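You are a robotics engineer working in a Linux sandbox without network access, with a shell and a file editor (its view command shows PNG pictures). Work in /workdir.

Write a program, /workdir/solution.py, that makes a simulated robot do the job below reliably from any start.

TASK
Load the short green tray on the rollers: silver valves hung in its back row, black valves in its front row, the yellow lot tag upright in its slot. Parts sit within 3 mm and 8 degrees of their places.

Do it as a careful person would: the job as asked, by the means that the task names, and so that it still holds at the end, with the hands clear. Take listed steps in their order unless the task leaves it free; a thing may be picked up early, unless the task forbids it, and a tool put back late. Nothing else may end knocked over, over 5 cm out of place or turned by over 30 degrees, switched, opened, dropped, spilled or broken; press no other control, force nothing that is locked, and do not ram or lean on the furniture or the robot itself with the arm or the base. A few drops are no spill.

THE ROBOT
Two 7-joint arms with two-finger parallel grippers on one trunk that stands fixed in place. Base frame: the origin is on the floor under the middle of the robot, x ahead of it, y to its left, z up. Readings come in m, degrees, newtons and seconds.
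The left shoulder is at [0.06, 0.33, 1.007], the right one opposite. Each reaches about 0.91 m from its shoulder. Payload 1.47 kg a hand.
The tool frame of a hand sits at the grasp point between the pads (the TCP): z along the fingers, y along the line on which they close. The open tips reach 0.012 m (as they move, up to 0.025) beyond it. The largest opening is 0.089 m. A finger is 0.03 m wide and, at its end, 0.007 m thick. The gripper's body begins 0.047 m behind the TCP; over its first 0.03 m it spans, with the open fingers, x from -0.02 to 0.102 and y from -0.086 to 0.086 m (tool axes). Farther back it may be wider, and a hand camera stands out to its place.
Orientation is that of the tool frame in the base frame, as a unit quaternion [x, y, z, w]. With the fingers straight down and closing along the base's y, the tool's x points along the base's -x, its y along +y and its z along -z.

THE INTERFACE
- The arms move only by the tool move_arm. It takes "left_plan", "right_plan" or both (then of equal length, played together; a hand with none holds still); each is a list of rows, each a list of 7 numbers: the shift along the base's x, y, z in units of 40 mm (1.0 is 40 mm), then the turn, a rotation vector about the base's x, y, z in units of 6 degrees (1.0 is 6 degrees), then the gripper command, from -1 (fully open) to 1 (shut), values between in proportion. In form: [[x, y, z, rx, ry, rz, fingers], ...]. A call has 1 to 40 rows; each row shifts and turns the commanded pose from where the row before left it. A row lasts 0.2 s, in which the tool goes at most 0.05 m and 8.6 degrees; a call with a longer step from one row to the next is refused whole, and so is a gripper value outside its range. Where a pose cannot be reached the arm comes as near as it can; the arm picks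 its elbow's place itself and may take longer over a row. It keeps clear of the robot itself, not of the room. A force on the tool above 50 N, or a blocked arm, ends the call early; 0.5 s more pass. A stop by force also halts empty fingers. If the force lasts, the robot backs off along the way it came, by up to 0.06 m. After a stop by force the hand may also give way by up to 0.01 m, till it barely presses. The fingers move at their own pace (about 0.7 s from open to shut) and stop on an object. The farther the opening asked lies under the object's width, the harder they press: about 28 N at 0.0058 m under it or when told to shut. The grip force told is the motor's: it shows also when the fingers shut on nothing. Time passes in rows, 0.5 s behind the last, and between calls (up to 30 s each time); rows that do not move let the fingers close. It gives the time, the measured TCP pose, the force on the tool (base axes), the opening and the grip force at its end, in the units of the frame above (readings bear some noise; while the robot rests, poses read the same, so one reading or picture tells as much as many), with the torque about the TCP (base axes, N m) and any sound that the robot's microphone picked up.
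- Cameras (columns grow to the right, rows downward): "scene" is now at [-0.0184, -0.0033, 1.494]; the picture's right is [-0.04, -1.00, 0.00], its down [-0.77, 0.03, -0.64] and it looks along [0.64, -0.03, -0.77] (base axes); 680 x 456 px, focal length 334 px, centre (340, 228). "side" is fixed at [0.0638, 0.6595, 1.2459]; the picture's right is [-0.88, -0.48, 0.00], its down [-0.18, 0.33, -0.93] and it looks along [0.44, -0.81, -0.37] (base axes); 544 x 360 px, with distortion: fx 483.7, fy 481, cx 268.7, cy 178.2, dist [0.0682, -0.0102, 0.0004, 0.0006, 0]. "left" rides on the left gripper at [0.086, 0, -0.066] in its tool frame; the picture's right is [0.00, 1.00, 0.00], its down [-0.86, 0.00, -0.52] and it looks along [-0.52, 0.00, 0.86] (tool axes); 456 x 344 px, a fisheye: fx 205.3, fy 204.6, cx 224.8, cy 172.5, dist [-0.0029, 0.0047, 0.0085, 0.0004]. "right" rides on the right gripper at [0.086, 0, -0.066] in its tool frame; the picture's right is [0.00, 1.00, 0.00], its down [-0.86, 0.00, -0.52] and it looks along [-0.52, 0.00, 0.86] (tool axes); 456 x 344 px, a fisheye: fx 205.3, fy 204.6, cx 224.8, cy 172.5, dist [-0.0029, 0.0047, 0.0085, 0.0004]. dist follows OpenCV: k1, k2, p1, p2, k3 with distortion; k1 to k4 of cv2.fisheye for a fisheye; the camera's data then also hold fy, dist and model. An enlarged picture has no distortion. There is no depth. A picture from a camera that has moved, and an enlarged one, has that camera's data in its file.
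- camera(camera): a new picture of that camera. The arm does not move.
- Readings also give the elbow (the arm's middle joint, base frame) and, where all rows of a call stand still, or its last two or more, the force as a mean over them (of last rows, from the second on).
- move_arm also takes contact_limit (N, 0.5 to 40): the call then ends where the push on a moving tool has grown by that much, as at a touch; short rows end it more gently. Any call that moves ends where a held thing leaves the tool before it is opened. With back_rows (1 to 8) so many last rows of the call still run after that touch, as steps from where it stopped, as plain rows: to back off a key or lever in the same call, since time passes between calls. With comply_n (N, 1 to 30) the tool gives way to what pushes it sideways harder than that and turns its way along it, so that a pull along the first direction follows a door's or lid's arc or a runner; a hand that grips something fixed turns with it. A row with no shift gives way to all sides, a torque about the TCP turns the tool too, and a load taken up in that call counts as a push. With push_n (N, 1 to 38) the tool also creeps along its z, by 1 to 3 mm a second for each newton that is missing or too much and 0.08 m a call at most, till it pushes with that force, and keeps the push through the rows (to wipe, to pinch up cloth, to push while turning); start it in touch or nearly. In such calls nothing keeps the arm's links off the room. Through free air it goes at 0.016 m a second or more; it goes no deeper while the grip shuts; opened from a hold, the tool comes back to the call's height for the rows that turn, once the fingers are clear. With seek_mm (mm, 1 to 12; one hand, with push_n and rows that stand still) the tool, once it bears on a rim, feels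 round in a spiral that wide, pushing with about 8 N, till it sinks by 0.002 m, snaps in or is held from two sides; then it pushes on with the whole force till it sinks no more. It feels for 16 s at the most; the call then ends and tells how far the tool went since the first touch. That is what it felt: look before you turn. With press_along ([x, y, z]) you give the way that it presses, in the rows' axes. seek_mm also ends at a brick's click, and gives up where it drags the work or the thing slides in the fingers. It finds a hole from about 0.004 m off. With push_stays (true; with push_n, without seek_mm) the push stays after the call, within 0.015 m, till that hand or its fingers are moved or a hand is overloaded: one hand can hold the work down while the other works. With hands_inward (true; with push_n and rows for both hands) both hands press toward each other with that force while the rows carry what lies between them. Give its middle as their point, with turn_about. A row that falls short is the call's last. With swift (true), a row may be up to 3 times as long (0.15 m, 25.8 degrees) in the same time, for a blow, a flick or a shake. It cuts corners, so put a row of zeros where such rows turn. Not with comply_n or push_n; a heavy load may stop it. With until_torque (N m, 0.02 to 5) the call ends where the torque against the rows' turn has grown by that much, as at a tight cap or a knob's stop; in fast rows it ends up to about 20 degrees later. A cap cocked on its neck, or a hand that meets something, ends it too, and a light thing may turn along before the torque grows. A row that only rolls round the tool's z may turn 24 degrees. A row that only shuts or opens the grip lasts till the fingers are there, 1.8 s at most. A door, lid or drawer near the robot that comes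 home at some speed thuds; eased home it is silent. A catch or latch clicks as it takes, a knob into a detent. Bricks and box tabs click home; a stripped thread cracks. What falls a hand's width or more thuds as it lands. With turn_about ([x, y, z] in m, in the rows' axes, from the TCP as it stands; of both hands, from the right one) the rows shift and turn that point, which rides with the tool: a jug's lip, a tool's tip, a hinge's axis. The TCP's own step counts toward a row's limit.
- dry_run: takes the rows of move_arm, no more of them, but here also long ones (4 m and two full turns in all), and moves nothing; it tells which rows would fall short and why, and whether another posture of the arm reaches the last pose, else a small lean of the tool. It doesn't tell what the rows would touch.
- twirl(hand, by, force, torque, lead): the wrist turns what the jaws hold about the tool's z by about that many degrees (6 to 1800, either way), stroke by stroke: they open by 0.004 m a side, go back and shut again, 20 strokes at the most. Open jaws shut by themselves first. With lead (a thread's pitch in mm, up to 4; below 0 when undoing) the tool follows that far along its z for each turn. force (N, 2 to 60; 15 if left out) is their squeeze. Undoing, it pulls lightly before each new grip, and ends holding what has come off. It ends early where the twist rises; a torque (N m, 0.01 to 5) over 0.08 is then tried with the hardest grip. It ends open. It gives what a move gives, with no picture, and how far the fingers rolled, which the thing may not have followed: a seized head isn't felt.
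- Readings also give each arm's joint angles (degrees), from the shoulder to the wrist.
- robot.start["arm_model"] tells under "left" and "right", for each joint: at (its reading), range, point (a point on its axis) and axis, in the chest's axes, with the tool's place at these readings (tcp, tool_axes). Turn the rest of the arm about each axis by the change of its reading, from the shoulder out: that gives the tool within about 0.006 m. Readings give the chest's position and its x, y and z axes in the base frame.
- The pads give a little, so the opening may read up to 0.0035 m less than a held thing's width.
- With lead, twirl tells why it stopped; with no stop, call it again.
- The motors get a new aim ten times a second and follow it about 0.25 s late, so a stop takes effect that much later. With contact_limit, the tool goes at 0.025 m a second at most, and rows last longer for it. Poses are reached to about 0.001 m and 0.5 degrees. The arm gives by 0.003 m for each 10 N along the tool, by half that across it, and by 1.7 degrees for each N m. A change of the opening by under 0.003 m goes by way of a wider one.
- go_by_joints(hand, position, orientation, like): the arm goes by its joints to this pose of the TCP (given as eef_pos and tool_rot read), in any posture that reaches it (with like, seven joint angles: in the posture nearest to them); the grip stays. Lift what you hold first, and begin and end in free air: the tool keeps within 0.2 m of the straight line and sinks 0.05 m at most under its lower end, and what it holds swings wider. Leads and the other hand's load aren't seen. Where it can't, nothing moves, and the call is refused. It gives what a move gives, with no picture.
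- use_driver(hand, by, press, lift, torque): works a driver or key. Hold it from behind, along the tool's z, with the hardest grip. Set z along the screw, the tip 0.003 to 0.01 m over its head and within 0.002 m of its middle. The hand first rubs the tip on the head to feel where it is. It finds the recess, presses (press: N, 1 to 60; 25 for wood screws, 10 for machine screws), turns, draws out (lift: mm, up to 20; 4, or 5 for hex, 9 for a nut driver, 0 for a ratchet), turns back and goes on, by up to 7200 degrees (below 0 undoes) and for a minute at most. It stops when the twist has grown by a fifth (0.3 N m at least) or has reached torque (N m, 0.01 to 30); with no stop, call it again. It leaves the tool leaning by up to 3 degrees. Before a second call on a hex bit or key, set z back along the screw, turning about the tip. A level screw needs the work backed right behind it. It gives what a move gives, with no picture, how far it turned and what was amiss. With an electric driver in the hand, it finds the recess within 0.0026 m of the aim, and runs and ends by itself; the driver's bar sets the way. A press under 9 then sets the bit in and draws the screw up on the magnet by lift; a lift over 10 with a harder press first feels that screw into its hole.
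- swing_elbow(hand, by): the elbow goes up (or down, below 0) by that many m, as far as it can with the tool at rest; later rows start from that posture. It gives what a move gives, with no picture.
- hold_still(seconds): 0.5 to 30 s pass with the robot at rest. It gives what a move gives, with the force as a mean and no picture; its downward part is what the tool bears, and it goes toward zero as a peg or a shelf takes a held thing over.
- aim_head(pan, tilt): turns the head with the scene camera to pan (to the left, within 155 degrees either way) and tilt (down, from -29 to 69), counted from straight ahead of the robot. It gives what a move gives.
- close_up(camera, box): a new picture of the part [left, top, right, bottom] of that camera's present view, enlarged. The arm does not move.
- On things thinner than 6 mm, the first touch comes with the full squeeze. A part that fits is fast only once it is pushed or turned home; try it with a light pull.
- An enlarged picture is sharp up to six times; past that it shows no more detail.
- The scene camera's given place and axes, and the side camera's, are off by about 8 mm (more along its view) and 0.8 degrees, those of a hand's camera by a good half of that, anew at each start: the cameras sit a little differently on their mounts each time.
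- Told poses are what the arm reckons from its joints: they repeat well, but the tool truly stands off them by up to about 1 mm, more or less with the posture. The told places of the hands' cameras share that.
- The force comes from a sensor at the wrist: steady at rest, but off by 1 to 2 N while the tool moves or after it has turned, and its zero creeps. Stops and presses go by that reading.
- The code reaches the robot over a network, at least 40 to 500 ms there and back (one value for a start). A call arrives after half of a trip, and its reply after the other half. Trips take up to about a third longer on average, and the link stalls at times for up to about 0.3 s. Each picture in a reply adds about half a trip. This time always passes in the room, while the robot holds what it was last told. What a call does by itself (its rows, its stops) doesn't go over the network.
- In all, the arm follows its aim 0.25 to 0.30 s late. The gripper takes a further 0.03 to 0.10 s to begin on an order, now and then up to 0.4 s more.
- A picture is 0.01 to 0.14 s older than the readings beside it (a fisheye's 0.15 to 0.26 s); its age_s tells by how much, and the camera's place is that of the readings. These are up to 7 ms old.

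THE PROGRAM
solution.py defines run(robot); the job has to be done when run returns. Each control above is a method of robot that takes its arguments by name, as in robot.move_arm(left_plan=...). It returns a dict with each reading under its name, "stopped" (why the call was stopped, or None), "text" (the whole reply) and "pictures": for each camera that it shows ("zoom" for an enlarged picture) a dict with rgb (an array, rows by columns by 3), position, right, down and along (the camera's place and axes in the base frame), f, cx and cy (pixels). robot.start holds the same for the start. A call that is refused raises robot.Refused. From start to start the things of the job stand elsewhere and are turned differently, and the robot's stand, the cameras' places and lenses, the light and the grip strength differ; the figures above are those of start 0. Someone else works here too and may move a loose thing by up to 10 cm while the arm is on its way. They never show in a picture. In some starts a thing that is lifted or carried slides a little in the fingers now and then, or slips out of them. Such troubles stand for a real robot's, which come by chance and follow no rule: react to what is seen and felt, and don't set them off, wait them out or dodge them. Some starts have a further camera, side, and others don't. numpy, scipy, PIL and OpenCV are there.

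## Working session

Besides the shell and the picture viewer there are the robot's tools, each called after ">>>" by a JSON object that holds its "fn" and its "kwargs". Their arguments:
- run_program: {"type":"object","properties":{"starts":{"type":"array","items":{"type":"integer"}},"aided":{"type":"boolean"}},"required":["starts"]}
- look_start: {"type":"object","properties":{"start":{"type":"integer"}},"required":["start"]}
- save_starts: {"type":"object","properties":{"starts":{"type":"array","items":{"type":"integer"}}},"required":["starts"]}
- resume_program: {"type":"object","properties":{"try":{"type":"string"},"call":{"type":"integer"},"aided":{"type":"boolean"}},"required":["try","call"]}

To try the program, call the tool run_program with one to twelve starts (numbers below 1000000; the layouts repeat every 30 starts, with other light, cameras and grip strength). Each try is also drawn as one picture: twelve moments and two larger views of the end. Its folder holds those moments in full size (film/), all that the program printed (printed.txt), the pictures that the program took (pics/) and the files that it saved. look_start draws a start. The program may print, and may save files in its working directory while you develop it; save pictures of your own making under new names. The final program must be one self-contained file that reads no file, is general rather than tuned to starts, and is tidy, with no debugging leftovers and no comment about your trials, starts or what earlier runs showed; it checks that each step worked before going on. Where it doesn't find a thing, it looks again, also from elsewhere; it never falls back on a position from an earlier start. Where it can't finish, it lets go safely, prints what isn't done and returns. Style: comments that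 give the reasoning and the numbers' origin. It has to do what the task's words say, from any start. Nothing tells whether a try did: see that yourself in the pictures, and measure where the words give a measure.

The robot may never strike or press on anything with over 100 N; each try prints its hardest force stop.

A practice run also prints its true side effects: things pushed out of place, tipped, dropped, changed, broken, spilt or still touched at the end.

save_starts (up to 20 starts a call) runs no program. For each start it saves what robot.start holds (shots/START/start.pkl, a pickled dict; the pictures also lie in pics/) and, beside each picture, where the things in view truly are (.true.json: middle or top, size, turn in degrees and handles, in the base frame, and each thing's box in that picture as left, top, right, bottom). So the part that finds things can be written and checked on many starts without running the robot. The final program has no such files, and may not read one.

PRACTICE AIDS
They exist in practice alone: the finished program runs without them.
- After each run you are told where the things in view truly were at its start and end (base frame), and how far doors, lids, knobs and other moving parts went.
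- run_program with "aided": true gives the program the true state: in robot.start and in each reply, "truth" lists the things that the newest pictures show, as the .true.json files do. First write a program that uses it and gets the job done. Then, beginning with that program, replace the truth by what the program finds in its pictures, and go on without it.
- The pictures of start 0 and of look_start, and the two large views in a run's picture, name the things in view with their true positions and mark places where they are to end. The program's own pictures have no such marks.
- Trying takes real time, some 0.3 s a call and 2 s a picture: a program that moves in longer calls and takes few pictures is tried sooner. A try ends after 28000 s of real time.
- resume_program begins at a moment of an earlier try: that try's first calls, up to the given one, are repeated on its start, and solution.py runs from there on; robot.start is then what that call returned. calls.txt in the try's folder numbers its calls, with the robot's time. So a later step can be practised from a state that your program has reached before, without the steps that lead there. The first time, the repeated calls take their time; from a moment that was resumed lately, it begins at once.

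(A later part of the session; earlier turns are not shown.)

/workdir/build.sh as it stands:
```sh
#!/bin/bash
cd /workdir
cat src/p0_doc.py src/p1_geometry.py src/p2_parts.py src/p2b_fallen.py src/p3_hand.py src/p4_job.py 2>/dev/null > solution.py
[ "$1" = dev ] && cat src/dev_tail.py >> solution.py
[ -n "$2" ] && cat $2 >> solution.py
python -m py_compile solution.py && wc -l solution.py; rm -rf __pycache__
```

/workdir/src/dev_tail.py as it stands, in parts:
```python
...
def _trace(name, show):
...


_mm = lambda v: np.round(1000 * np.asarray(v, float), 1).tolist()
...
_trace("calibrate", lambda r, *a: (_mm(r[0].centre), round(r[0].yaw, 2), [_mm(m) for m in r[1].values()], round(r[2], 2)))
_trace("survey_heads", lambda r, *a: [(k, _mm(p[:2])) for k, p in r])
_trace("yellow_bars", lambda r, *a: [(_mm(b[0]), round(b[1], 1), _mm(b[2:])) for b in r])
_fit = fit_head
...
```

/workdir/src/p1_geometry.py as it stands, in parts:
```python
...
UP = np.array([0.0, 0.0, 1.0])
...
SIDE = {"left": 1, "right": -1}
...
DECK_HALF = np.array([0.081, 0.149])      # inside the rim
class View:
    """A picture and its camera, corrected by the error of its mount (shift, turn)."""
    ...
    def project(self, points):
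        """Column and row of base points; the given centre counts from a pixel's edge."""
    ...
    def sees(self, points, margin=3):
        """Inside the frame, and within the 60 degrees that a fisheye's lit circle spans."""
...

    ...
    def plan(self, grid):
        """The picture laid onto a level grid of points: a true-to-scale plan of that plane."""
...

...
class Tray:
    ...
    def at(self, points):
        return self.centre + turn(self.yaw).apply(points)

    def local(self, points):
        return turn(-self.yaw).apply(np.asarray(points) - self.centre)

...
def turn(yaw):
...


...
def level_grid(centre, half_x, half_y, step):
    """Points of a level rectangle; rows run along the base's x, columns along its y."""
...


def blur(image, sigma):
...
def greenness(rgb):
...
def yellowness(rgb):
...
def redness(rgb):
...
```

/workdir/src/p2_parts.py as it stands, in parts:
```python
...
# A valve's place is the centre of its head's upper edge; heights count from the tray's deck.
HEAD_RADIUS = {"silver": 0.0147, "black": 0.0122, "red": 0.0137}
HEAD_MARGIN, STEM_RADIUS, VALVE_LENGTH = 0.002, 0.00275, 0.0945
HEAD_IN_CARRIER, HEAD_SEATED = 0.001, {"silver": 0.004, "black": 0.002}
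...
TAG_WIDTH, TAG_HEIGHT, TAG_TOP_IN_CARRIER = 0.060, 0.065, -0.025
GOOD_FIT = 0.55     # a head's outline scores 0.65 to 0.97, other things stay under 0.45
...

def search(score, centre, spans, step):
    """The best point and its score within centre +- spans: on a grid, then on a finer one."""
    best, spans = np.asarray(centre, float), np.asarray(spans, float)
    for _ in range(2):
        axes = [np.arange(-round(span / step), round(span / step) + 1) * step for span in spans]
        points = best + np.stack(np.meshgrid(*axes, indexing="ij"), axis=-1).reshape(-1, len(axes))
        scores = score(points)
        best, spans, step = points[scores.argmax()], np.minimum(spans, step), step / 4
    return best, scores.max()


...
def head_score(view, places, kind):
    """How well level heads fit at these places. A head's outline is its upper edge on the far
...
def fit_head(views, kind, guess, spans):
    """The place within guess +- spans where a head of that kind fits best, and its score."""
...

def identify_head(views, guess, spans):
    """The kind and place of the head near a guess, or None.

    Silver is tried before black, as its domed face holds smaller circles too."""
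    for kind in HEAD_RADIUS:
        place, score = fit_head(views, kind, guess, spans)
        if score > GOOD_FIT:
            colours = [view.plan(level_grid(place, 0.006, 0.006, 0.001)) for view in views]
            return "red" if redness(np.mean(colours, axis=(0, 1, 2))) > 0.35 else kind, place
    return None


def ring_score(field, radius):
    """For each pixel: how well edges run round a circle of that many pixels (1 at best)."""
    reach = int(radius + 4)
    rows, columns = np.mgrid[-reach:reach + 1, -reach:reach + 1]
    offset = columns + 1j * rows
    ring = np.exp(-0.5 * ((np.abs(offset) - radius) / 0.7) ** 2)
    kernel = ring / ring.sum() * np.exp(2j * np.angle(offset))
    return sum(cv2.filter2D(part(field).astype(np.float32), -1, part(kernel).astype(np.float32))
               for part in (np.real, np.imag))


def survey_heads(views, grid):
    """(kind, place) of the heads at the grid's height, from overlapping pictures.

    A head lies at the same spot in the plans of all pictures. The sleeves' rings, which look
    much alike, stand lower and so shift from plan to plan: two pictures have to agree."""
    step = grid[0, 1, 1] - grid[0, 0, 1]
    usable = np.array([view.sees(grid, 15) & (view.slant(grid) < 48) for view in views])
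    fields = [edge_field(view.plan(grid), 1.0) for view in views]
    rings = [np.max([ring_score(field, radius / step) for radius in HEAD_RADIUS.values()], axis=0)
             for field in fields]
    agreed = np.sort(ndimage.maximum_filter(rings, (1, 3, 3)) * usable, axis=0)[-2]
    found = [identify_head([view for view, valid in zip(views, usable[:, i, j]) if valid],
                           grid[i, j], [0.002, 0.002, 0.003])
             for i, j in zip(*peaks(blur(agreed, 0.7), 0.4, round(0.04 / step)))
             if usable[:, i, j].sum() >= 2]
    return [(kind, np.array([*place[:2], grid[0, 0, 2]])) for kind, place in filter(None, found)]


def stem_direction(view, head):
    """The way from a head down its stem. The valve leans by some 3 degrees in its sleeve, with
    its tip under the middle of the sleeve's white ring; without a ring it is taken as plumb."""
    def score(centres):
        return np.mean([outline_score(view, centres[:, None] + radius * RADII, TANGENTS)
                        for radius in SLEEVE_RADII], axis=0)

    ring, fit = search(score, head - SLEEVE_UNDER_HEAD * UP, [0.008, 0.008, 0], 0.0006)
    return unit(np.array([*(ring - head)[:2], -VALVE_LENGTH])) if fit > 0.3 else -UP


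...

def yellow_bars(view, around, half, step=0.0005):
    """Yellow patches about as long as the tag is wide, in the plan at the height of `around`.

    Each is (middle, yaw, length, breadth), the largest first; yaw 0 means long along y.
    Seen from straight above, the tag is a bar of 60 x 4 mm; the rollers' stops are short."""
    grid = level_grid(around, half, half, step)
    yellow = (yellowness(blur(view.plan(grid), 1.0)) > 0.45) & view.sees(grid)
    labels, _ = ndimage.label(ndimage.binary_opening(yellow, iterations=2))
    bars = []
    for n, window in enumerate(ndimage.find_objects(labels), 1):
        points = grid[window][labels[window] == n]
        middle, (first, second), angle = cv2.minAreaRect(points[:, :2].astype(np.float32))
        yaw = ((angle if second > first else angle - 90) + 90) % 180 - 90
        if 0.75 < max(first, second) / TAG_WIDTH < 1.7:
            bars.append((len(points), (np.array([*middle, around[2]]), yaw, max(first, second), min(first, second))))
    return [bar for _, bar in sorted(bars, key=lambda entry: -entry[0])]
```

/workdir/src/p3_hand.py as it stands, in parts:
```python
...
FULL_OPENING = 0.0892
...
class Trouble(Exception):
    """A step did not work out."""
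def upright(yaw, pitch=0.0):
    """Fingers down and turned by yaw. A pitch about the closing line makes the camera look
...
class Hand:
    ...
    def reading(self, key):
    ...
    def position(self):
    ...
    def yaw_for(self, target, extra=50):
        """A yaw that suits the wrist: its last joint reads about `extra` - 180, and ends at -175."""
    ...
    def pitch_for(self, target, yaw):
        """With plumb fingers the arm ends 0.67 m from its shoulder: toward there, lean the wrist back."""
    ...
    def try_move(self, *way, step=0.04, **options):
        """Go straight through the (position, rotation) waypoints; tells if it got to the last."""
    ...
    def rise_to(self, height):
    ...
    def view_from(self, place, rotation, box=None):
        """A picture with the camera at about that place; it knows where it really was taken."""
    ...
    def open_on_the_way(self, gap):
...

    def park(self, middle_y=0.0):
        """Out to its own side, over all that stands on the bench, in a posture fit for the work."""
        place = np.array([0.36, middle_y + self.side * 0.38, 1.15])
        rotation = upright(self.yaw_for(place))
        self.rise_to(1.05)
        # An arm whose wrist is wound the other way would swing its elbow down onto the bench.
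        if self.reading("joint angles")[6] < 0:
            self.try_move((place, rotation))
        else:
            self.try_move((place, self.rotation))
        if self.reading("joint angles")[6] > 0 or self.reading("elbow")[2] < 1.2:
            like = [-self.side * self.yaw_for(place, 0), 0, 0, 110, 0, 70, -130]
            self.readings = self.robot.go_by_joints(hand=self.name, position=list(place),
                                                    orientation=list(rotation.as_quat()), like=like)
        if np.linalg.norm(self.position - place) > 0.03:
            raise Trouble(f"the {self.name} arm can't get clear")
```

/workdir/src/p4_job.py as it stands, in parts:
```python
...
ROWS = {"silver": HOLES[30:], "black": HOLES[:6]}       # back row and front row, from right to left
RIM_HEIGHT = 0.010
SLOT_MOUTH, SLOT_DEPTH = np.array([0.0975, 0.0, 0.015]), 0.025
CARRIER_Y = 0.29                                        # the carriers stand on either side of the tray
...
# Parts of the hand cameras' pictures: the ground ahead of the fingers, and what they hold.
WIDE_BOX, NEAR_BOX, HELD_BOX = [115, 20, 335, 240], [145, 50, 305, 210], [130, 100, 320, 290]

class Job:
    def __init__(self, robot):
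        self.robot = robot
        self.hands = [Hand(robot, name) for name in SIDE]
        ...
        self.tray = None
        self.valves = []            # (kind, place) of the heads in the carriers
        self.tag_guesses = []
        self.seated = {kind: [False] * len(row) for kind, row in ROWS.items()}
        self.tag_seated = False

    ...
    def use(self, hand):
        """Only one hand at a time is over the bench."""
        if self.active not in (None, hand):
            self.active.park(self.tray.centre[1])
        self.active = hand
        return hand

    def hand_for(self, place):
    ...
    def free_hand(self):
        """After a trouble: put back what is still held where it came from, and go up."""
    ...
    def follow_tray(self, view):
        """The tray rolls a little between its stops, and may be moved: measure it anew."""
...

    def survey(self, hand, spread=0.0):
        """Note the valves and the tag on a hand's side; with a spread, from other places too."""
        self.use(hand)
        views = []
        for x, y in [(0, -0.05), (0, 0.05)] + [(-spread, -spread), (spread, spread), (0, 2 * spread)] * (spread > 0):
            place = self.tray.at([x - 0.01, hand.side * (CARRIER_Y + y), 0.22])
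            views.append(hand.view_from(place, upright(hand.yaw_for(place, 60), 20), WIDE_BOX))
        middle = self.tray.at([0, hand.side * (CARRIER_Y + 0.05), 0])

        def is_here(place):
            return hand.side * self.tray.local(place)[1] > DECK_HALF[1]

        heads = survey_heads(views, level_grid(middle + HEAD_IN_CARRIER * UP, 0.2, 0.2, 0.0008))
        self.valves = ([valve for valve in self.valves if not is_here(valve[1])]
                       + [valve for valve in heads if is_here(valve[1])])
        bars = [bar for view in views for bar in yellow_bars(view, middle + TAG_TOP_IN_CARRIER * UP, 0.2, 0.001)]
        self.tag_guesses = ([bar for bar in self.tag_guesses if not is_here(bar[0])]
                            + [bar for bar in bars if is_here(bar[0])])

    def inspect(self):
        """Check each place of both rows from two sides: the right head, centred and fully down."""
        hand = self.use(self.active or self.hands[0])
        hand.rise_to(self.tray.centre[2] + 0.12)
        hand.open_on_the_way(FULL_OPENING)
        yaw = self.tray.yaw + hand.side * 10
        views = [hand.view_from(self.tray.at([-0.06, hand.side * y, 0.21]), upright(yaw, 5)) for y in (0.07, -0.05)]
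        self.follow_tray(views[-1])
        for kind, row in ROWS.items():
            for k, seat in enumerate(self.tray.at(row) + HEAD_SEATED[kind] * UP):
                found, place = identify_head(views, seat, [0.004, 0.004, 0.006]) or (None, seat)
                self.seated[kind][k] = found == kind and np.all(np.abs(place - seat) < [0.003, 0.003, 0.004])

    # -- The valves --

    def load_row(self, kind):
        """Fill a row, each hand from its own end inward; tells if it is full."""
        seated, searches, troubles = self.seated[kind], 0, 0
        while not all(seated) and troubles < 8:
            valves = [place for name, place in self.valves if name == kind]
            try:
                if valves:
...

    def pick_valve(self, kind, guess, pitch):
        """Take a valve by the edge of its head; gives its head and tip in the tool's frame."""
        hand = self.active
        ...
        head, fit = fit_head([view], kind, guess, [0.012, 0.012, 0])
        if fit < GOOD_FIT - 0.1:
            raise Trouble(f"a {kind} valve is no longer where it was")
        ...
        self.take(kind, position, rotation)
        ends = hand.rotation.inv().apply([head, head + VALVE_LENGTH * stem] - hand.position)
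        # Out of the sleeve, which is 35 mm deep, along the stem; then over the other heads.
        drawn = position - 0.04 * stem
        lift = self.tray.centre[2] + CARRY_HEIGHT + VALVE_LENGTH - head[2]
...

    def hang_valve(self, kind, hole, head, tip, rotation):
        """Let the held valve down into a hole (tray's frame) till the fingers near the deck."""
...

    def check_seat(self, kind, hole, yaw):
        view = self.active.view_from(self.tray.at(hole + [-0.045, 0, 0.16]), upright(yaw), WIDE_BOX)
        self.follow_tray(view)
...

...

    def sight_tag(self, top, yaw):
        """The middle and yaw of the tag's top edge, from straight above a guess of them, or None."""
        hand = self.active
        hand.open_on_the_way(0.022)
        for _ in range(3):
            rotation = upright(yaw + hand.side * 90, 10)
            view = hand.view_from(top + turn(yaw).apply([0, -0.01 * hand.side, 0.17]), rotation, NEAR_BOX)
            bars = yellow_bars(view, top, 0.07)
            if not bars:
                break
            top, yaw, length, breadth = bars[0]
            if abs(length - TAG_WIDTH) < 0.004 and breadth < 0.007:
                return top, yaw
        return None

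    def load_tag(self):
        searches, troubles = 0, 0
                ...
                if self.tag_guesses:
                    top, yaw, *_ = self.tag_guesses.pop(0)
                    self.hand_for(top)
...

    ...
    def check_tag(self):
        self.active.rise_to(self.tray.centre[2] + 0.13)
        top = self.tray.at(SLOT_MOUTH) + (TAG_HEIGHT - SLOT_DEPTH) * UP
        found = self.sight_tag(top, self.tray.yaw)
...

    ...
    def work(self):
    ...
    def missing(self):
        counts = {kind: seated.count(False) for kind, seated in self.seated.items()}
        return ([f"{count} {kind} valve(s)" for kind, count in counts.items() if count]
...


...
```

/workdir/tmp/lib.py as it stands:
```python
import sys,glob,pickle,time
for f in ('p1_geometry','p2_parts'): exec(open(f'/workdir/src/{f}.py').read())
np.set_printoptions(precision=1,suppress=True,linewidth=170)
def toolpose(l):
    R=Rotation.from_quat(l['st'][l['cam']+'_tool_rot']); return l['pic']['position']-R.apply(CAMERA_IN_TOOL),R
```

View /workdir/tmp/a.png

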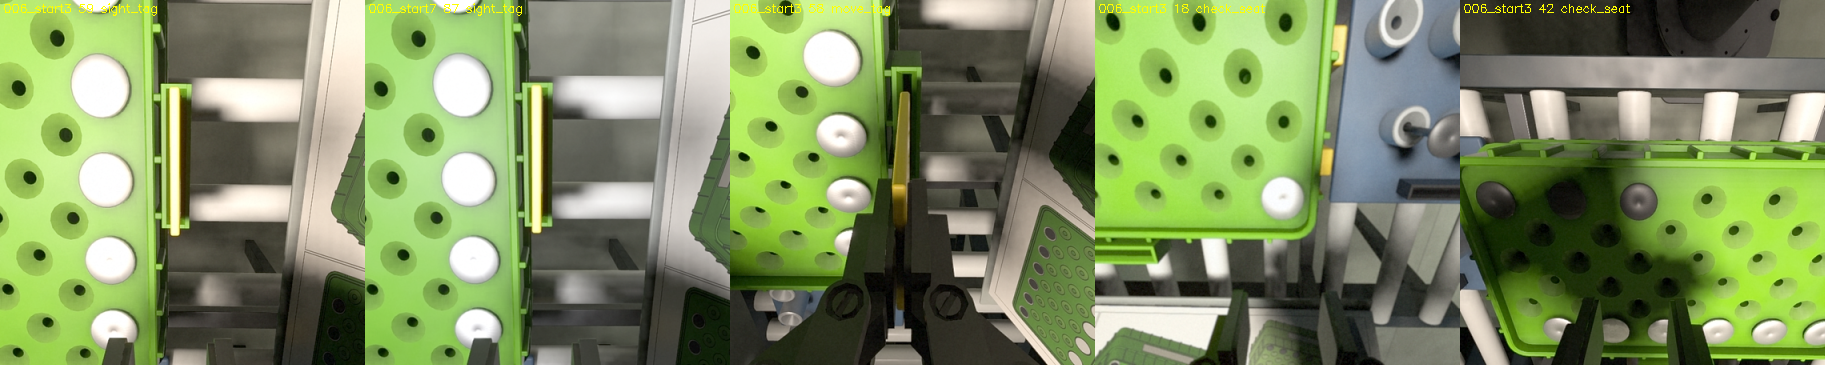

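```bash
cd /workdir/runs; sed -n '76,118p' 006_start0/dev.txt | sed 's/F \[[^]]*\]//' | cut -c1-190 | grep -v "close_up\|release"; cd ../tmp; python - <<'E'
from lib import *
for d,k in (('006_start3',59),('006_start3',55),('006_start7',87)):
    l=pickle.load(open(f'../runs/{d}/log.pkl','rb'))[k]; im=l['pic']['rgb']
    for r in (130,200): print(d,k,r,[tuple(im[r,c].tolist()) for c in range(206,236,3)])
E
```

```text
52 pick_valve/take/feel_to move l 92.5 [0.5491 0.1969 0.8908] [35 -1  3]  gap 0.0419 j [  45   15  -30  114    5   55 -134] ez 1.2792 ('sil', [2, 0, 57], 3) 
53 pick_valve/take/grip move l 93.8 [0.5493 0.1964 0.8911] [34 -1  3]  gap 0.029 j [  44   15  -30  113    6   56 -134] ez 1.2779 ('sil', [2, 0, 57], 2) 
54 pick_valve/carry move l 96.5 [0.55   0.1957 1.0125] [35 -1  3]  gap 0.029 j [  44    8  -29  100    1   74 -131] ez 1.29 ('sil', [1, 0, 58], 2) 
55 hang_valve/carry move l 99.0 [ 0.5871 -0.006   1.0152] [ 0 -2  0]  gap 0.029 j [  46   31  -20   69    9   80 -152] ez 1.2328 ('sil', [2, 1, 57], 1) 
   > shifted_tray [-0.5, -0.3, 0.0]
   > held_valve ([-0.0, 1.6, -0.1], [0.0, -0.3, -0.1])
57 hang_valve/carry move l 100.9 [ 0.5878 -0.007   1.0026] [ 0 -2  1]  gap 0.029 j [  48   32  -22   69   10   80 -153] ez 1.2281 ('sil', [3, 1, 58], 1) 
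58 hang_valve/feel_to move l 105.9 [ 0.5865 -0.0069  0.9066] [ 0 -2  1]  gap 0.029 j [  48   34  -20   82   10   65 -153] ez 1.2219 ('sil', [2, 1, 58], 1) 
61 check_seat move l 110.2 [ 0.6284 -0.0047  0.9743] [0 0 0]  gap 0.038 j [  41   43  -20   56   13   83 -155] ez 1.189 
   > shifted_tray [-0.2, -0.3, 0.0]
   > fit_head silver [0.2, 0.2, 0.0] 0.97
63 pick_valve move l 113.6 [0.5059 0.2964 0.9557] [42  0  0]  gap 0.0419 j [  40   -4  -35  123   -2   61 -131] ez 1.302 
   > fit_head silver [0.7, -0.2, 0.0] 0.88
   > stem_direction [-4.2, 2.8, -94.4]
65 pick_valve/take move l 115.7 [0.4836 0.2729 0.9251] [42 -5  3]  gap 0.0419 j [  42   -6  -31  130  -11   55 -120] ez 1.303 ('sil', [6, -1, 91], 3) 
66 pick_valve/take/feel_to move l 118.2 [0.4828 0.274  0.8894] [42 -5  3]  gap 0.0419 j [  41   -3  -31  134  -10   49 -121] ez 1.302 ('sil', [4, -1, 55], 3) 
67 pick_valve/take/grip move l 119.5 [0.4827 0.274  0.8896] [42 -5  3]  gap 0.0297 j [  41   -3  -31  134  -10   49 -121] ez 1.3021 ('sil', [4, 0, 56], 2) 
68 pick_valve/carry move l 122.4 [0.4859 0.2725 1.0135] [42 -5  3]  gap 0.0297 j [  44  -12  -31  120  -12   70 -120] ez 1.3029 ('sil', [4, 0, 55], 2) 
69 hang_valve/carry move l 125.9 [ 0.5855 -0.0517  1.0124] [ 0 -6  0]  gap 0.0297 j [  48   35  -18   64    7   78 -147] ez 1.22 ('sil', [4, 0, 55], 0) 
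   > shifted_tray [-0.4, -0.5, 0.0]
   > held_valve ([-0.0, 2.0, 0.5], [-0.0, 0.3, 0.5])
71 hang_valve/carry move l 127.8 [ 0.5845 -0.054   1.0017] [-1 -6  1]  gap 0.0297 j [  49   35  -18   65    6   77 -147] ez 1.218 ('sil', [4, 1, 56], 1) 
72 hang_valve/feel_to move l 132.6 [ 0.5856 -0.0543  0.9084] [-1 -6  1]  gap 0.0297 j [  50   37  -18   77    7   63 -147] ez 1.2111 ('sil', [4, 0, 55], 1) 
75 check_seat move l 136.9 [ 0.6269 -0.0525  0.9741] [0 0 0]  gap 0.038 j [  39   54  -14   35   11   91 -150] ez 1.138 
   > shifted_tray [0.3, 0.2, 0.0]
   > fit_head silver [0.5, 0.5, 0.0] 0.96
77 use/park/rise_to move l 138.7 [ 0.6264 -0.0521  0.9905] [0 0 0]  gap 0.038 j [  36   60  -12   21   11   99 -148] ez 1.107 
78 use/park/rise_to move l 139.7 [ 0.6254 -0.0514  0.994 ] [0 0 0]  gap 0.038 j [  36   59  -12   22   10   99 -148] ez 1.112 
79 use/park/rise_to move l 140.8 [ 0.6246 -0.0503  0.9966] [0 0 0]  gap 0.038 j [  36   61  -11   18   10  101 -148] ez 1.103 
80 inspect/rise_to move l 142.1 [ 0.6241 -0.0498  1.0004] [0 0 0]  gap 0.038 j [  36   58  -11   24   10   98 -148] ez 1.1189 
81 inspect move l 143.9 [ 0.5483 -0.0038  1.0172] [10  5  0]  gap 0.0888 j [  39   27   -8   72    7   85 -140] ez 1.244 
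82 inspect camera left log 25
83 inspect move l 145.9 [ 0.5462 -0.1124  1.0173] [10  5  0]  gap 0.0888 j [  42   54   -4   27    8  102 -129] ez 1.136 
84 inspect camera left log 26
006_start3 59 130 [(178, 220, 114), (77, 96, 8), (247, 245, 139), (255, 254, 216), (255, 255, 221), (255, 255, 182), (156, 133, 29), (37, 23, 0), (26, 20, 0), (26, 24, 2)]
006_start3 59 200 [(186, 221, 128), (79, 98, 10), (160, 160, 52), (255, 255, 218), (254, 254, 228), (255, 255, 190), (137, 118, 12), (38, 21, 0), (27, 15, 2), (29, 26, 7)]
006_start3 55 130 [(130, 119, 109), (29, 18, 8), (48, 25, 0), (252, 224, 90), (255, 240, 129), (255, 239, 123), (237, 195, 57), (29, 13, 0), (12, 4, 0), (5, 1, 0)]
006_start3 55 200 [(105, 94, 86), (42, 34, 24), (34, 16, 0), (253, 214, 72), (254, 223, 94), (255, 224, 93), (214, 174, 55), (30, 21, 12), (9, 3, 1), (8, 3, 0)]
006_start7 87 130 [(69, 86, 0), (255, 255, 143), (255, 255, 200), (255, 255, 198), (255, 250, 137), (107, 92, 34), (27, 20, 2), (17, 16, 0), (21, 31, 4), (22, 33, 7)]
006_start7 87 200 [(68, 89, 6), (247, 250, 138), (255, 255, 210), (255, 255, 207), (255, 248, 134), (111, 98, 31), (24, 16, 0), (17, 12, 0), (21, 27, 4), (22, 30, 8)]
```

```bash
cd /workdir/tmp; cat > t11.py <<'E'
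from lib import *
import lib, itertools
R=[]
def groups(L):
    g=[]
    for l in L+[dict(tag='',cam='')]:
        if g and (l['tag']!='survey' or l['cam']!=g[0]['cam']): yield g; g=[]
        if l['tag']=='survey': g.append(l)
def spy(views,guess,spans):
    best=None
    for kind in ('silver','black'):
        p,s=fit_head(views,kind,guess,spans); e=sorted(head_score(v,p[None],kind)[0] for v in views)
        best=(best or [])+[(s,e[0],p)]
    k=0 if best[0][0]>best[1][0]-0.17 else 1
    t=min(T,key=lambda t:np.linalg.norm(t['centre'][:2]-guess[:2])); true=np.linalg.norm(t['centre'][:2]-guess[:2])<0.008
    p=best[k][2]
    C=np.array([v.plan(level_grid(p,0.007,0.007,0.001)).reshape(-1,3) for v in views])
    m=C.mean(1); blue=((m[:,2]-m[:,0])/(m[:,2]+10)).max(); rough=(C.mean(2).std(1)/(C.mean((1,2))+10)).max()
    R.append((t['name'][0] if true else '-','sb'[k],len(views),best[k][0],best[k][1],blue,rough,(p-guess)[2]*1000,best[0][0]-best[1][0]))
lib.identify_head=spy
for d in sorted(glob.glob('../runs/006*')):
    L=pickle.load(open(d+'/log.pkl','rb'))
    for g in list(groups(L))[:6]:
        T=[t for l in g for t in l['truth'] if 'valve' in t['name'] and 'carr' not in t['name']]
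        if not T: continue
        tray=Tray(*g[0]['tray']); s=SIDE[g[0]['cam']]
        for sub in ([g] if len(g)==2 else [g,g[:2]]):
            survey_heads([View(l['pic'],l['mounts'][l['cam']]) for l in sub],level_grid(tray.at([0,s*0.33,0.001]),0.16,0.16,0.0008))
np.set_printoptions(precision=2)
for key in sorted({r[:2] for r in R}):
    A=np.array([r[2:] for r in R if r[:2]==key]); print(key,len(A),'min',A.min(0),'max',A.max(0))
for r in sorted([r for r in R if r[0]=='-'],key=lambda r:-r[3])[:10]: print(r[:2],np.array(r[2:]))
for r in sorted([r for r in R if r[0] in 'sb'],key=lambda r:r[3])[:6]: print(r[:2],np.array(r[2:]))
E
python t11.py; python - <<'E'
from lib import *
ims=[]
for d in sorted(glob.glob('../runs/006*')):
    for l in [l for l in pickle.load(open(d+'/log.pkl','rb')) if l['tag']=='inspect'][-4:]:
        tray=Tray(*l['tray']); v=View(l['pic'],l['mounts'][l['cam']])
        z,y=np.meshgrid(np.arange(0.075,0.005,-0.001),np.arange(0.05,-0.05,-0.001),indexing='ij')
        P=v.plan(tray.at(np.stack([0*y+0.0955,y,z],-1))); m=yellowness(P)
        ims.append(np.vstack([P[...,::-1],np.repeat((m>0.4)[...,None]*255,3,2)]).astype(np.uint8))
cv2.imwrite('a.png',cv2.resize(np.hstack(ims),None,fx=1.5,fy=1.5))
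E
```

```text
('-', 'b') 44 min [ 2.    0.29 -0.23 -0.18  0.06 -3.5  -0.35] max [ 5.    0.64  0.6   0.32  0.76  3.33 -0.17]
('-', 's') 113 min [ 2.    0.09 -0.22 -0.18  0.06 -3.5  -0.17] max [5.   0.42 0.35 0.35 0.95 3.5  0.12]
('b', 'b') 38 min [ 2.    0.67  0.53 -0.17  0.2  -3.5  -0.49] max [ 5.    0.86  0.86  0.02  0.29  2.98 -0.32]
('r', 'b') 16 min [ 2.    0.66  0.53 -1.89  0.1  -1.23 -0.29] max [ 5.    0.85  0.78 -0.76  0.37  2.98 -0.17]
('r', 's') 14 min [ 2.    0.52  0.08 -1.69  0.1  -3.5  -0.13] max [ 5.    0.75  0.68 -0.22  0.41 -0.18 -0.03]
('s', 's') 24 min [ 2.    0.76  0.7  -0.11  0.03 -2.8  -0.08] max [5.   0.93 0.92 0.04 0.23 2.45 0.13]
('-', 'b') [ 2.    0.64  0.6  -0.05  0.14 -1.92 -0.3 ]
('-', 'b') [ 2.    0.6   0.46 -0.07  0.08 -3.5  -0.32]
('-', 'b') [ 2.    0.59  0.43 -0.18  0.07 -3.5  -0.28]
('-', 'b') [ 2.    0.59  0.42 -0.07  0.1  -1.4  -0.32]
('-', 'b') [ 2.    0.58  0.38 -0.07  0.1  -0.88 -0.3 ]
('-', 'b') [ 2.    0.58  0.42 -0.03  0.07 -3.5  -0.27]
('-', 'b') [ 2.    0.57  0.41 -0.03  0.06 -3.5  -0.27]
('-', 'b') [ 2.    0.57  0.47 -0.05  0.1  -3.5  -0.22]
('-', 'b') [ 2.    0.56  0.39 -0.18  0.12 -3.5  -0.31]
('-', 'b') [ 2.    0.56  0.37 -0.18  0.07 -3.5  -0.27]
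('b', 'b') [ 5.    0.67  0.56 -0.09  0.27  0.18 -0.43]
('b', 'b') [ 2.    0.67  0.59  0.    0.27  1.57 -0.35]
('b', 'b') [ 5.    0.68  0.59 -0.09  0.26  1.05 -0.41]
('b', 'b') [ 5.    0.69  0.62 -0.09  0.26  1.22 -0.45]
('b', 'b') [ 5.    0.7   0.53 -0.01  0.26  1.4  -0.38]
('b', 'b') [ 2.    0.7   0.67  0.    0.26 -0.18 -0.33]Traceback (most recent call last):
  File "<stdin>", line 7, in <module>
  File "<string>", line 86, in at
  File "scipy/spatial/transform/_rotation.pyx", line 2580, in scipy.spatial.transform._rotation.Rotation.apply
ValueError: Expected input of shape (3,) or (P, 3), got (70, 100, 3).
```

View /workdir/tmp/a.png

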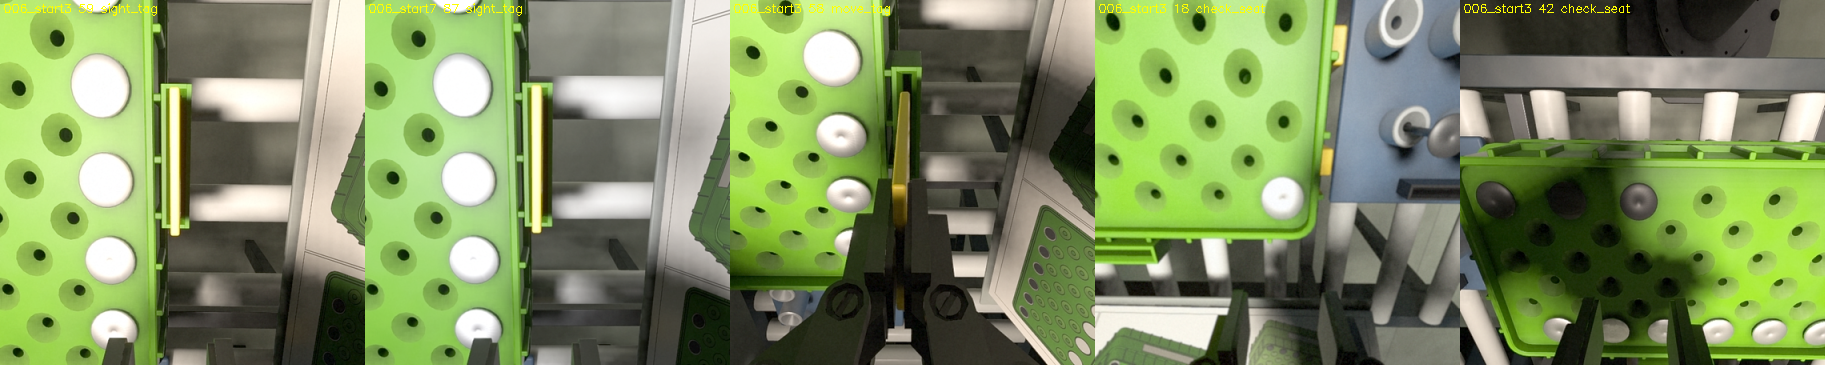

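```bash
cd /workdir; python - <<'E'
import re
s=open('src/p1_geometry.py').read()
s=s.replace("return self.centre + turn(self.yaw).apply(points)","return self.centre + np.asarray(points) @ turn(self.yaw).as_matrix().T")
s=s.replace("return turn(-self.yaw).apply(np.asarray(points) - self.centre)","return (np.asarray(points) - self.centre) @ turn(self.yaw).as_matrix()")
open('src/p1_geometry.py','w').write(s)
E
cd tmp; grep -B2 -A0 "fit_head black" ../runs/006_start[37]/dev.txt | grep -A2 pick_valve | grep fit_head | cut -c1-90 | awk '{print $NF}' | sort -n | head -5; python - <<'E'
from lib import *
ims=[]
for d in sorted(glob.glob('../runs/006*')):
    for l in [l for l in pickle.load(open(d+'/log.pkl','rb')) if l['tag']=='inspect'][-4:]:
        tray=Tray(*l['tray']); v=View(l['pic'],l['mounts'][l['cam']])
        z,y=np.meshgrid(np.arange(0.075,0.005,-0.001),np.arange(0.05,-0.05,-0.001),indexing='ij')
        P=v.plan(tray.at(np.stack([0*y+0.0955,y,z],-1))); m=yellowness(P)
        ims.append(np.vstack([P[...,::-1],np.repeat((m>0.4)[...,None]*255,3,2)]).astype(np.uint8))
cv2.imwrite('a.png',cv2.resize(np.hstack(ims),None,fx=1.5,fy=1.5))
E
```

```text
0.48
0.67
0.67
0.77
0.78
```

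View /workdir/tmp/a.png

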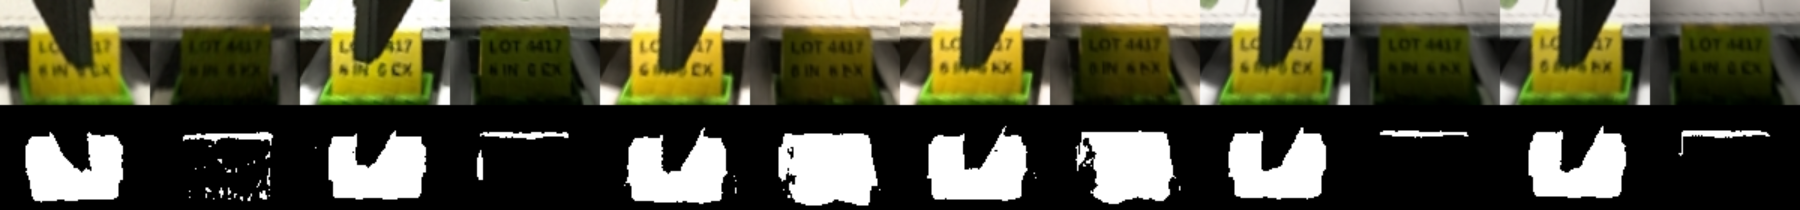

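```bash
cd /workdir; python - <<'E'
s=open('src/p2_parts.py').read()
a=s.index("def identify_head"); b=s.index("def ring_score")
s=s[:a]+'''def identify_head(views, guess, spans):
    """The head near a guess, or None."""
    silver, black = (Head(kind, *fit_head(views, kind, guess, spans)) for kind in ("silver", "black"))
    # A silver head's domed face holds smaller circles too: the black outline has to win clearly.
    head = black if black.score > silver.score + 0.18 else silver
    if redness(mean_colour(views, head.place)) > 0.35:
        head.kind = "red"
    return head if head.score > GOOD_FIT else None


def mean_colour(views, place):
    return np.mean([view.plan(level_grid(place, 0.007, 0.007, 0.001)) for view in views], axis=(0, 1, 2))


'''+s[b:]
s=s.replace('''def search(score''','''@dataclass(eq=False)
class Head:
    kind: str
    place: np.ndarray
    score: float


def search(score''',1)
s=s.replace('"""(kind, place) of the heads at the grid\'s height, from overlapping pictures.','"""The heads at the grid\'s height, from overlapping pictures.')
s=s.replace("    return [(kind, np.array([*place[:2], grid[0, 0, 2]])) for kind, place in filter(None, found)]","    return [head for head in found if head]")
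s=s.replace("grid[i, j], [0.002, 0.002, 0.003])","grid[i, j], [0.003, 0.003, 0])")
s=s.replace('HEAD_RADIUS = {"silver": 0.0147, "black": 0.0122, "red": 0.0137}','HEAD_RADIUS = {"silver": 0.0147, "black": 0.0122}')
s=s.replace("[0.008, 0.008, 0], 0.0006)","[0.013, 0.013, 0], 0.0007)").replace("The valve leans by some 3 degrees in its sleeve","A valve leans by 3 to 7 degrees in its sleeve")
a=s.index("def yellow_bars")
s=s[:a]+'''def tag_guesses(view, around, half):
    """(middle, yaw) of the yellow patches about as long as the tag is wide, in the plan at the
    height of `around`. Yaw 0 means long along y. The rollers' yellow stops are half as long."""
    grid = level_grid(around, half, half, 0.001)
    yellow = (yellowness(blur(view.plan(grid), 1.0)) > 0.4) & view.sees(grid)
    labels, _ = ndimage.label(ndimage.binary_opening(yellow))
    guesses = []
    for n, window in enumerate(ndimage.find_objects(labels), 1):
        points = grid[window][labels[window] == n]
        middle, sides, angle = cv2.minAreaRect(points[:, :2].astype(np.float32))
        if 0.75 < max(sides) / TAG_WIDTH < 1.7:
            guesses.append((np.array([*middle, around[2]]), (angle + 90 * (sides[1] > sides[0])) % 180 - 90))
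    return guesses


def fit_tag(view, top, yaw):
    """The middle and yaw of the tag's top edge near a guess, or None, in a picture from above.

    Glare bleaches that edge, so it is sought as a light, not green bar between darker flanks."""
    rgb = blur(view.picture["rgb"].astype(np.float32), 1.5)
    light = rgb[..., :2].min(axis=-1) * (rgb[..., 0] > 0.9 * rgb[..., 1]) / 255
    along = np.linspace(-0.5, 0.5, 31) * TAG_WIDTH

    def points(poses, across):
        """Poses are x, y and the yaw as the swing of the bar's end, so that all are lengths."""
        line = np.exp(2j * poses[:, 2:] / TAG_WIDTH) * (across + 1j * along) + poses[:, :1] + 1j * poses[:, 1:2]
        return np.stack([line.real, line.imag, np.full(line.shape, top[2])], axis=-1)

    def contrast(poses):
        def sample(across):
            return ndimage.map_coordinates(light, view.project(points(poses, across)).T[::-1], order=1)
        return (np.minimum(sample(-0.001), sample(0.001)) - (sample(-0.004) + sample(0.004)) / 2).mean(axis=0)

    pose, score = search(contrast, [*top[:2], np.radians(yaw) * TAG_WIDTH / 2], [0.014, 0.014, 0.008], 0.001)
    tint = max(yellowness(view.plan(points(pose[None], across))).mean() for across in (-0.002, 0, 0.002))
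    if score < 0.15 or tint < 0.15:
        return None
    return np.array([*pose[:2], top[2]]), np.degrees(2 * pose[2] / TAG_WIDTH)
'''
open('src/p2_parts.py','w').write(s)

s=open('src/p3_hand.py').read()
a=s.index("    def park(")
s=s[:a]+'''    def is_twisted(self, limit):
        """With the upper arm rolled, or the wrist wound the other way, the elbow sinks toward
        the bench and the last joint runs into its end."""
        joints = self.reading("joint angles")
        return abs(joints[2]) > limit or joints[6] > 0

    def park(self, middle_y=0.0):
        """Out to its own side, over all that stands on the bench, in a posture fit for the work."""
        place = np.array([0.36, middle_y + self.side * 0.38, 1.15])
        rotation = upright(self.yaw_for(place))
        self.try_move((place, rotation if self.reading("joint angles")[6] < 0 else self.rotation))
        if self.is_twisted(20) and self.position[2] > 1.1:
            like = [-self.side * self.yaw_for(place, 0), -25, 0, 110, 0, 95, -130]
            self.readings = self.robot.go_by_joints(hand=self.name, position=place.tolist(),
                                                    orientation=rotation.as_quat().tolist(), like=like)
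        if np.linalg.norm(self.position - place) > 0.03:
            raise Trouble(f"the {self.name} arm can't get clear")
'''
open('src/p3_hand.py','w').write(s)

s=open('src/p4_job.py').read()
s=s.replace('''        if self.active not in (None, hand):
            self.active.park''','''        if self.active and (self.active is not hand or hand.is_twisted(50)):
            self.active.park''')
s=s.replace('''        self.valves = []            # (kind, place) of the heads in the carriers
        self.tag_guesses = []
        self.seated = {kind: [False] * len(row) for kind, row in ROWS.items()}
''','''        self.heads = []             # of the valves in the carriers
        self.tag_guesses = []
        self.holes = {kind: [EMPTY] * len(row) for kind, row in ROWS.items()}
''')
s=s.replace("RIM_HEIGHT = 0.010",'EMPTY, SEATED, UNCLEAR = "empty", "seated", "unclear"\nRIM_HEIGHT = 0.010')
a=s.index("    def survey("); b=s.index("    def pick_valve")
s=s[:a]+'''    def survey(self, hand, spread=0.0):
        """Note the valves and the tag on a hand's side; with a spread, from further places too."""
        self.use(hand)
        stations = [(-0.02, -0.05), (0.03, 0), (-0.02, 0.05)] + [(0, 0.05 + spread), (-spread, 0)] * (spread > 0)
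        places = self.tray.at([[x, hand.side * (CARRIER_Y + y), 0.22] for x, y in stations])
        views = [hand.view_from(place, upright(hand.yaw_for(place, 60), 20), WIDE_BOX) for place in places]
        middle = self.tray.at([0, hand.side * (CARRIER_Y + 0.05), 0])

        def is_here(place):
            return hand.side * self.tray.local(place)[1] > DECK_HALF[1]

        heads = survey_heads(views, level_grid(middle + HEAD_IN_CARRIER * UP, 0.2, 0.2, 0.0008))
        self.heads = ([head for head in self.heads if not is_here(head.place)]
                      + [head for head in heads if is_here(head.place)])
        tags = [tag for view in views for tag in tag_guesses(view, middle + TAG_TOP_IN_CARRIER * UP, 0.2)]
        self.tag_guesses = ([tag for tag in self.tag_guesses if not is_here(tag[0])]
                            + [tag for tag in tags if is_here(tag[0])])

    def inspect(self):
        """Check each place of both rows from two sides: the right head, centred and fully down."""
        hand = self.use(self.active or self.hands[0])
        hand.open_on_the_way(FULL_OPENING)
        rotation = upright(self.tray.yaw + hand.side * 10)
        views = [hand.view_from(self.tray.at([-0.08, hand.side * y, 0.2]), rotation) for y in (0.08, -0.03)]
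        self.follow_tray(views[-1])
        for kind, row in ROWS.items():
            for k, seat in enumerate(self.tray.at(row) + HEAD_SEATED[kind] * UP):
                head = identify_head(views, seat, [0.004, 0.004, 0.007])
                if greenness(mean_colour(views, seat)) > 0.35:
                    self.holes[kind][k] = EMPTY
                elif head and head.kind == kind and np.all(np.abs(head.place - seat) < [0.003, 0.003, 0.005]):
                    self.holes[kind][k] = SEATED
                else:
                    self.holes[kind][k] = UNCLEAR

    # -- The valves --

    def load_row(self, kind):
        """Fill a row, each hand from its own end inward."""
        holes, searches, troubles = self.holes[kind], 0, 0
        while holes.count(SEATED) < len(holes) and troubles < 8:
            heads = sorted((head for head in self.heads if head.kind == kind), key=lambda head: -head.score)
            try:
                if heads and EMPTY in holes:
                    # Stay with the hand that is out, and take the valve nearest to the tray first.
                    self.load_valve(min(heads[:holes.count(EMPTY)], key=lambda head: (
                        self.active.side * self.tray.local(head.place)[1] < 0, abs(self.tray.local(head.place)[1]))))
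                elif searches < 2:
                    searches += 1
                    self.inspect()
                    for hand in self.hands * (EMPTY in holes):
                        self.survey(hand, spread=0.04 * searches)
                else:
                    break
            except Trouble as trouble:
                print(f"Trying again, as {trouble}.")
                troubles, searches = troubles + 1, 0
                self.free_hand()

    def load_valve(self, found):
        self.heads.remove(found)
        kind, hand = found.kind, self.hand_for(found.place)
        empty = [k for k, state in enumerate(self.holes[kind]) if state == EMPTY]
        k = empty[-1] if hand.side > 0 else empty[0]
        hole = self.tray.at(ROWS[kind][k])
        # The fingers close along the row, so that they keep off the back and front rims.
        yaw = self.tray.yaw + hand.side * max(0, hand.side * (hand.yaw_for(hole, 20) - self.tray.yaw))
        rotation = upright(yaw, hand.pitch_for(hole, yaw))
        head, tip = self.pick_valve(kind, found.place, hand.pitch_for(hole, yaw))
        self.holes[kind][k] = UNCLEAR
        self.hang_valve(kind, ROWS[kind][k], head, tip, rotation)
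        self.check_seat(kind, ROWS[kind][k], rotation)
        self.holes[kind][k] = SEATED

'''+s[b:]
s=s.replace('''        if fit < GOOD_FIT - 0.1:''','''        if fit < GOOD_FIT:''')
s=s.replace('''        ends = hand.rotation.inv().apply([head, head + VALVE_LENGTH * stem] - hand.position)
''','''        ends = hand.rotation.inv().apply([head, head + VALVE_LENGTH * stem] - hand.position)
        ends[0, 1] = 0      # the pads have centred the head, while the sleeve held the tip
''')
s=s.replace('''    def check_seat(self, kind, hole, yaw):
        view = self.active.view_from(self.tray.at(hole + [-0.045, 0, 0.16]), upright(yaw), WIDE_BOX)''','''    def check_seat(self, kind, hole, rotation):
        view = self.active.view_from(self.tray.at(hole + [-0.075, 0, 0.16]), rotation, WIDE_BOX)''')
s=s.replace("WIDE_BOX, NEAR_BOX, HELD_BOX = [115, 20, 335, 240]","WIDE_BOX, NEAR_BOX, HELD_BOX = [115, 30, 335, 250]")
a=s.index("    def sight_tag"); b=s.index("    def load_tag")
s=s[:a]+'''    def sight_tag(self, top, yaw):
        """The middle and yaw of the tag's top edge, from straight above a guess of them, or None."""
        hand = self.active
        hand.open_on_the_way(0.022)
        for _ in range(3):
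            view = hand.view_from(top + turn(yaw).apply([0, hand.side * -0.02, 0.16]),
                                  upright(yaw + hand.side * 90, 5), NEAR_BOX)
            found = fit_tag(view, top, yaw)
            # From aside, the tag's face would widen the bar.
            if found is None or np.linalg.norm(found[0] - top) < 0.004:
                return found
            top, yaw = found
        return None

'''+s[b:]
s=s.replace("top, yaw, *_ = self.tag_guesses.pop(0)","top, yaw = self.tag_guesses.pop(0)")
s=s.replace("        self.active.rise_to(self.tray.centre[2] + 0.13)\n","")
s=s.replace("counts = {kind: seated.count(False) for kind, seated in self.seated.items()}","counts = {kind: len(holes) - holes.count(SEATED) for kind, holes in self.holes.items()}")
open('src/p4_job.py','w').write(s)

s=open('src/dev_tail.py').read()
s=s.replace('''[(k, _mm(p[:2])) for k, p in r])''','''[(h.kind[0], _mm(h.place[:2]), round(float(h.score), 2)) for h in r])''')
s=s.replace('''_trace("yellow_bars", lambda r, *a: [(_mm(b[0]), round(b[1], 1), _mm(b[2:])) for b in r])''','''_trace("tag_guesses", lambda r, *a: [(_mm(b[0]), round(b[1], 1)) for b in r])
_trace("fit_tag", lambda r, v, t, y: r and (_mm(r[0]), _mm(r[0] - t), round(float(r[1]), 1)))
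_print = print
def print(*a, **k):
    if "file" not in k: _print("!!!", *a, file=_TXT, flush=True)
    _print(*a, **k)''')
open('src/dev_tail.py','w').write(s)
E
./build.sh dev; cd tmp; python - <<'E'
from lib import *
import lib
S=lib.search
def spy(*a):
    r=S(*a); print(round(r[1],2),end=' '); return r
lib.search=spy
for d in sorted(glob.glob('../runs/006*')):
    L=pickle.load(open(d+'/log.pkl','rb'))
    for l in [l for l in L if l['tag']=='sight_tag'][::2][:6]+[l for l in L if 'check_tag' in l['where']]:
        t=[t for t in l['truth'] if 'tag' in t['name']]
        if not t: continue
        top=t[0]['centre']+np.array([0,0,0.0325]); v=View(l['pic'],l['mounts'][l['cam']])
        r=fit_tag(v,top+[0.006,-0.007,0],5); print(d[-6:],(v.origin-top)*1000,r and ((r[0]-top)*1000,round(r[1],1)))
E
```

```text
1068 solution.py
0.57 start0 [ -6.8  16.  169.3] (array([-0.5,  1. ,  0. ]), np.float64(-0.3))
0.0 start0 [ -34.1 -275.5   89.2] None
0.0 start0 [ -31.2 -277.1   89.1] None
0.87 start0 [ -0.7  12.4 170.1] (array([-1., -1.,  0.]), np.float64(-0.3))
0.64 start3 [ -2.3  17.4 168.8] (array([0.5, 0. , 0. ]), np.float64(0.2))
0.61 start3 [  4.    5.8 169.4] (array([ 0.5, -1. ,  0. ]), np.float64(0.2))
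0.9 start3 [  3.4  11.4 169.1] (array([0.5, 2. , 0. ]), np.float64(0.7))
0.9 start3 [  3.4  11.4 169.1] (array([0.5, 2. , 0. ]), np.float64(0.7))
0.64 start7 [ -0.8  15.7 171.4] (array([ 0.2, -0.8,  0. ]), np.float64(-0.3))
0.64 start7 [ -6.2   9.5 170.6] (array([ 0., -1.,  0.]), np.float64(-0.3))
0.6 start7 [ -6.5  18.7 170.9] (array([ 0.2, -1. ,  0. ]), np.float64(-0.3))
0.66 start7 [ -7.    6.  170.8] (array([ 0.5, -1. ,  0. ]), np.float64(-0.3))
0.66 start7 [ -5.2  19.7 170.4] (array([ 0. , -0.5,  0. ]), np.float64(-0.3))
0.57 start7 [  0.9   7.4 171.2] (array([ 0.5, -0.8,  0. ]), np.float64(-0.3))
0.91 start7 [  4.7  10.5 171.1] (array([ 0. , -0.8,  0. ]), np.float64(-0.7))
```

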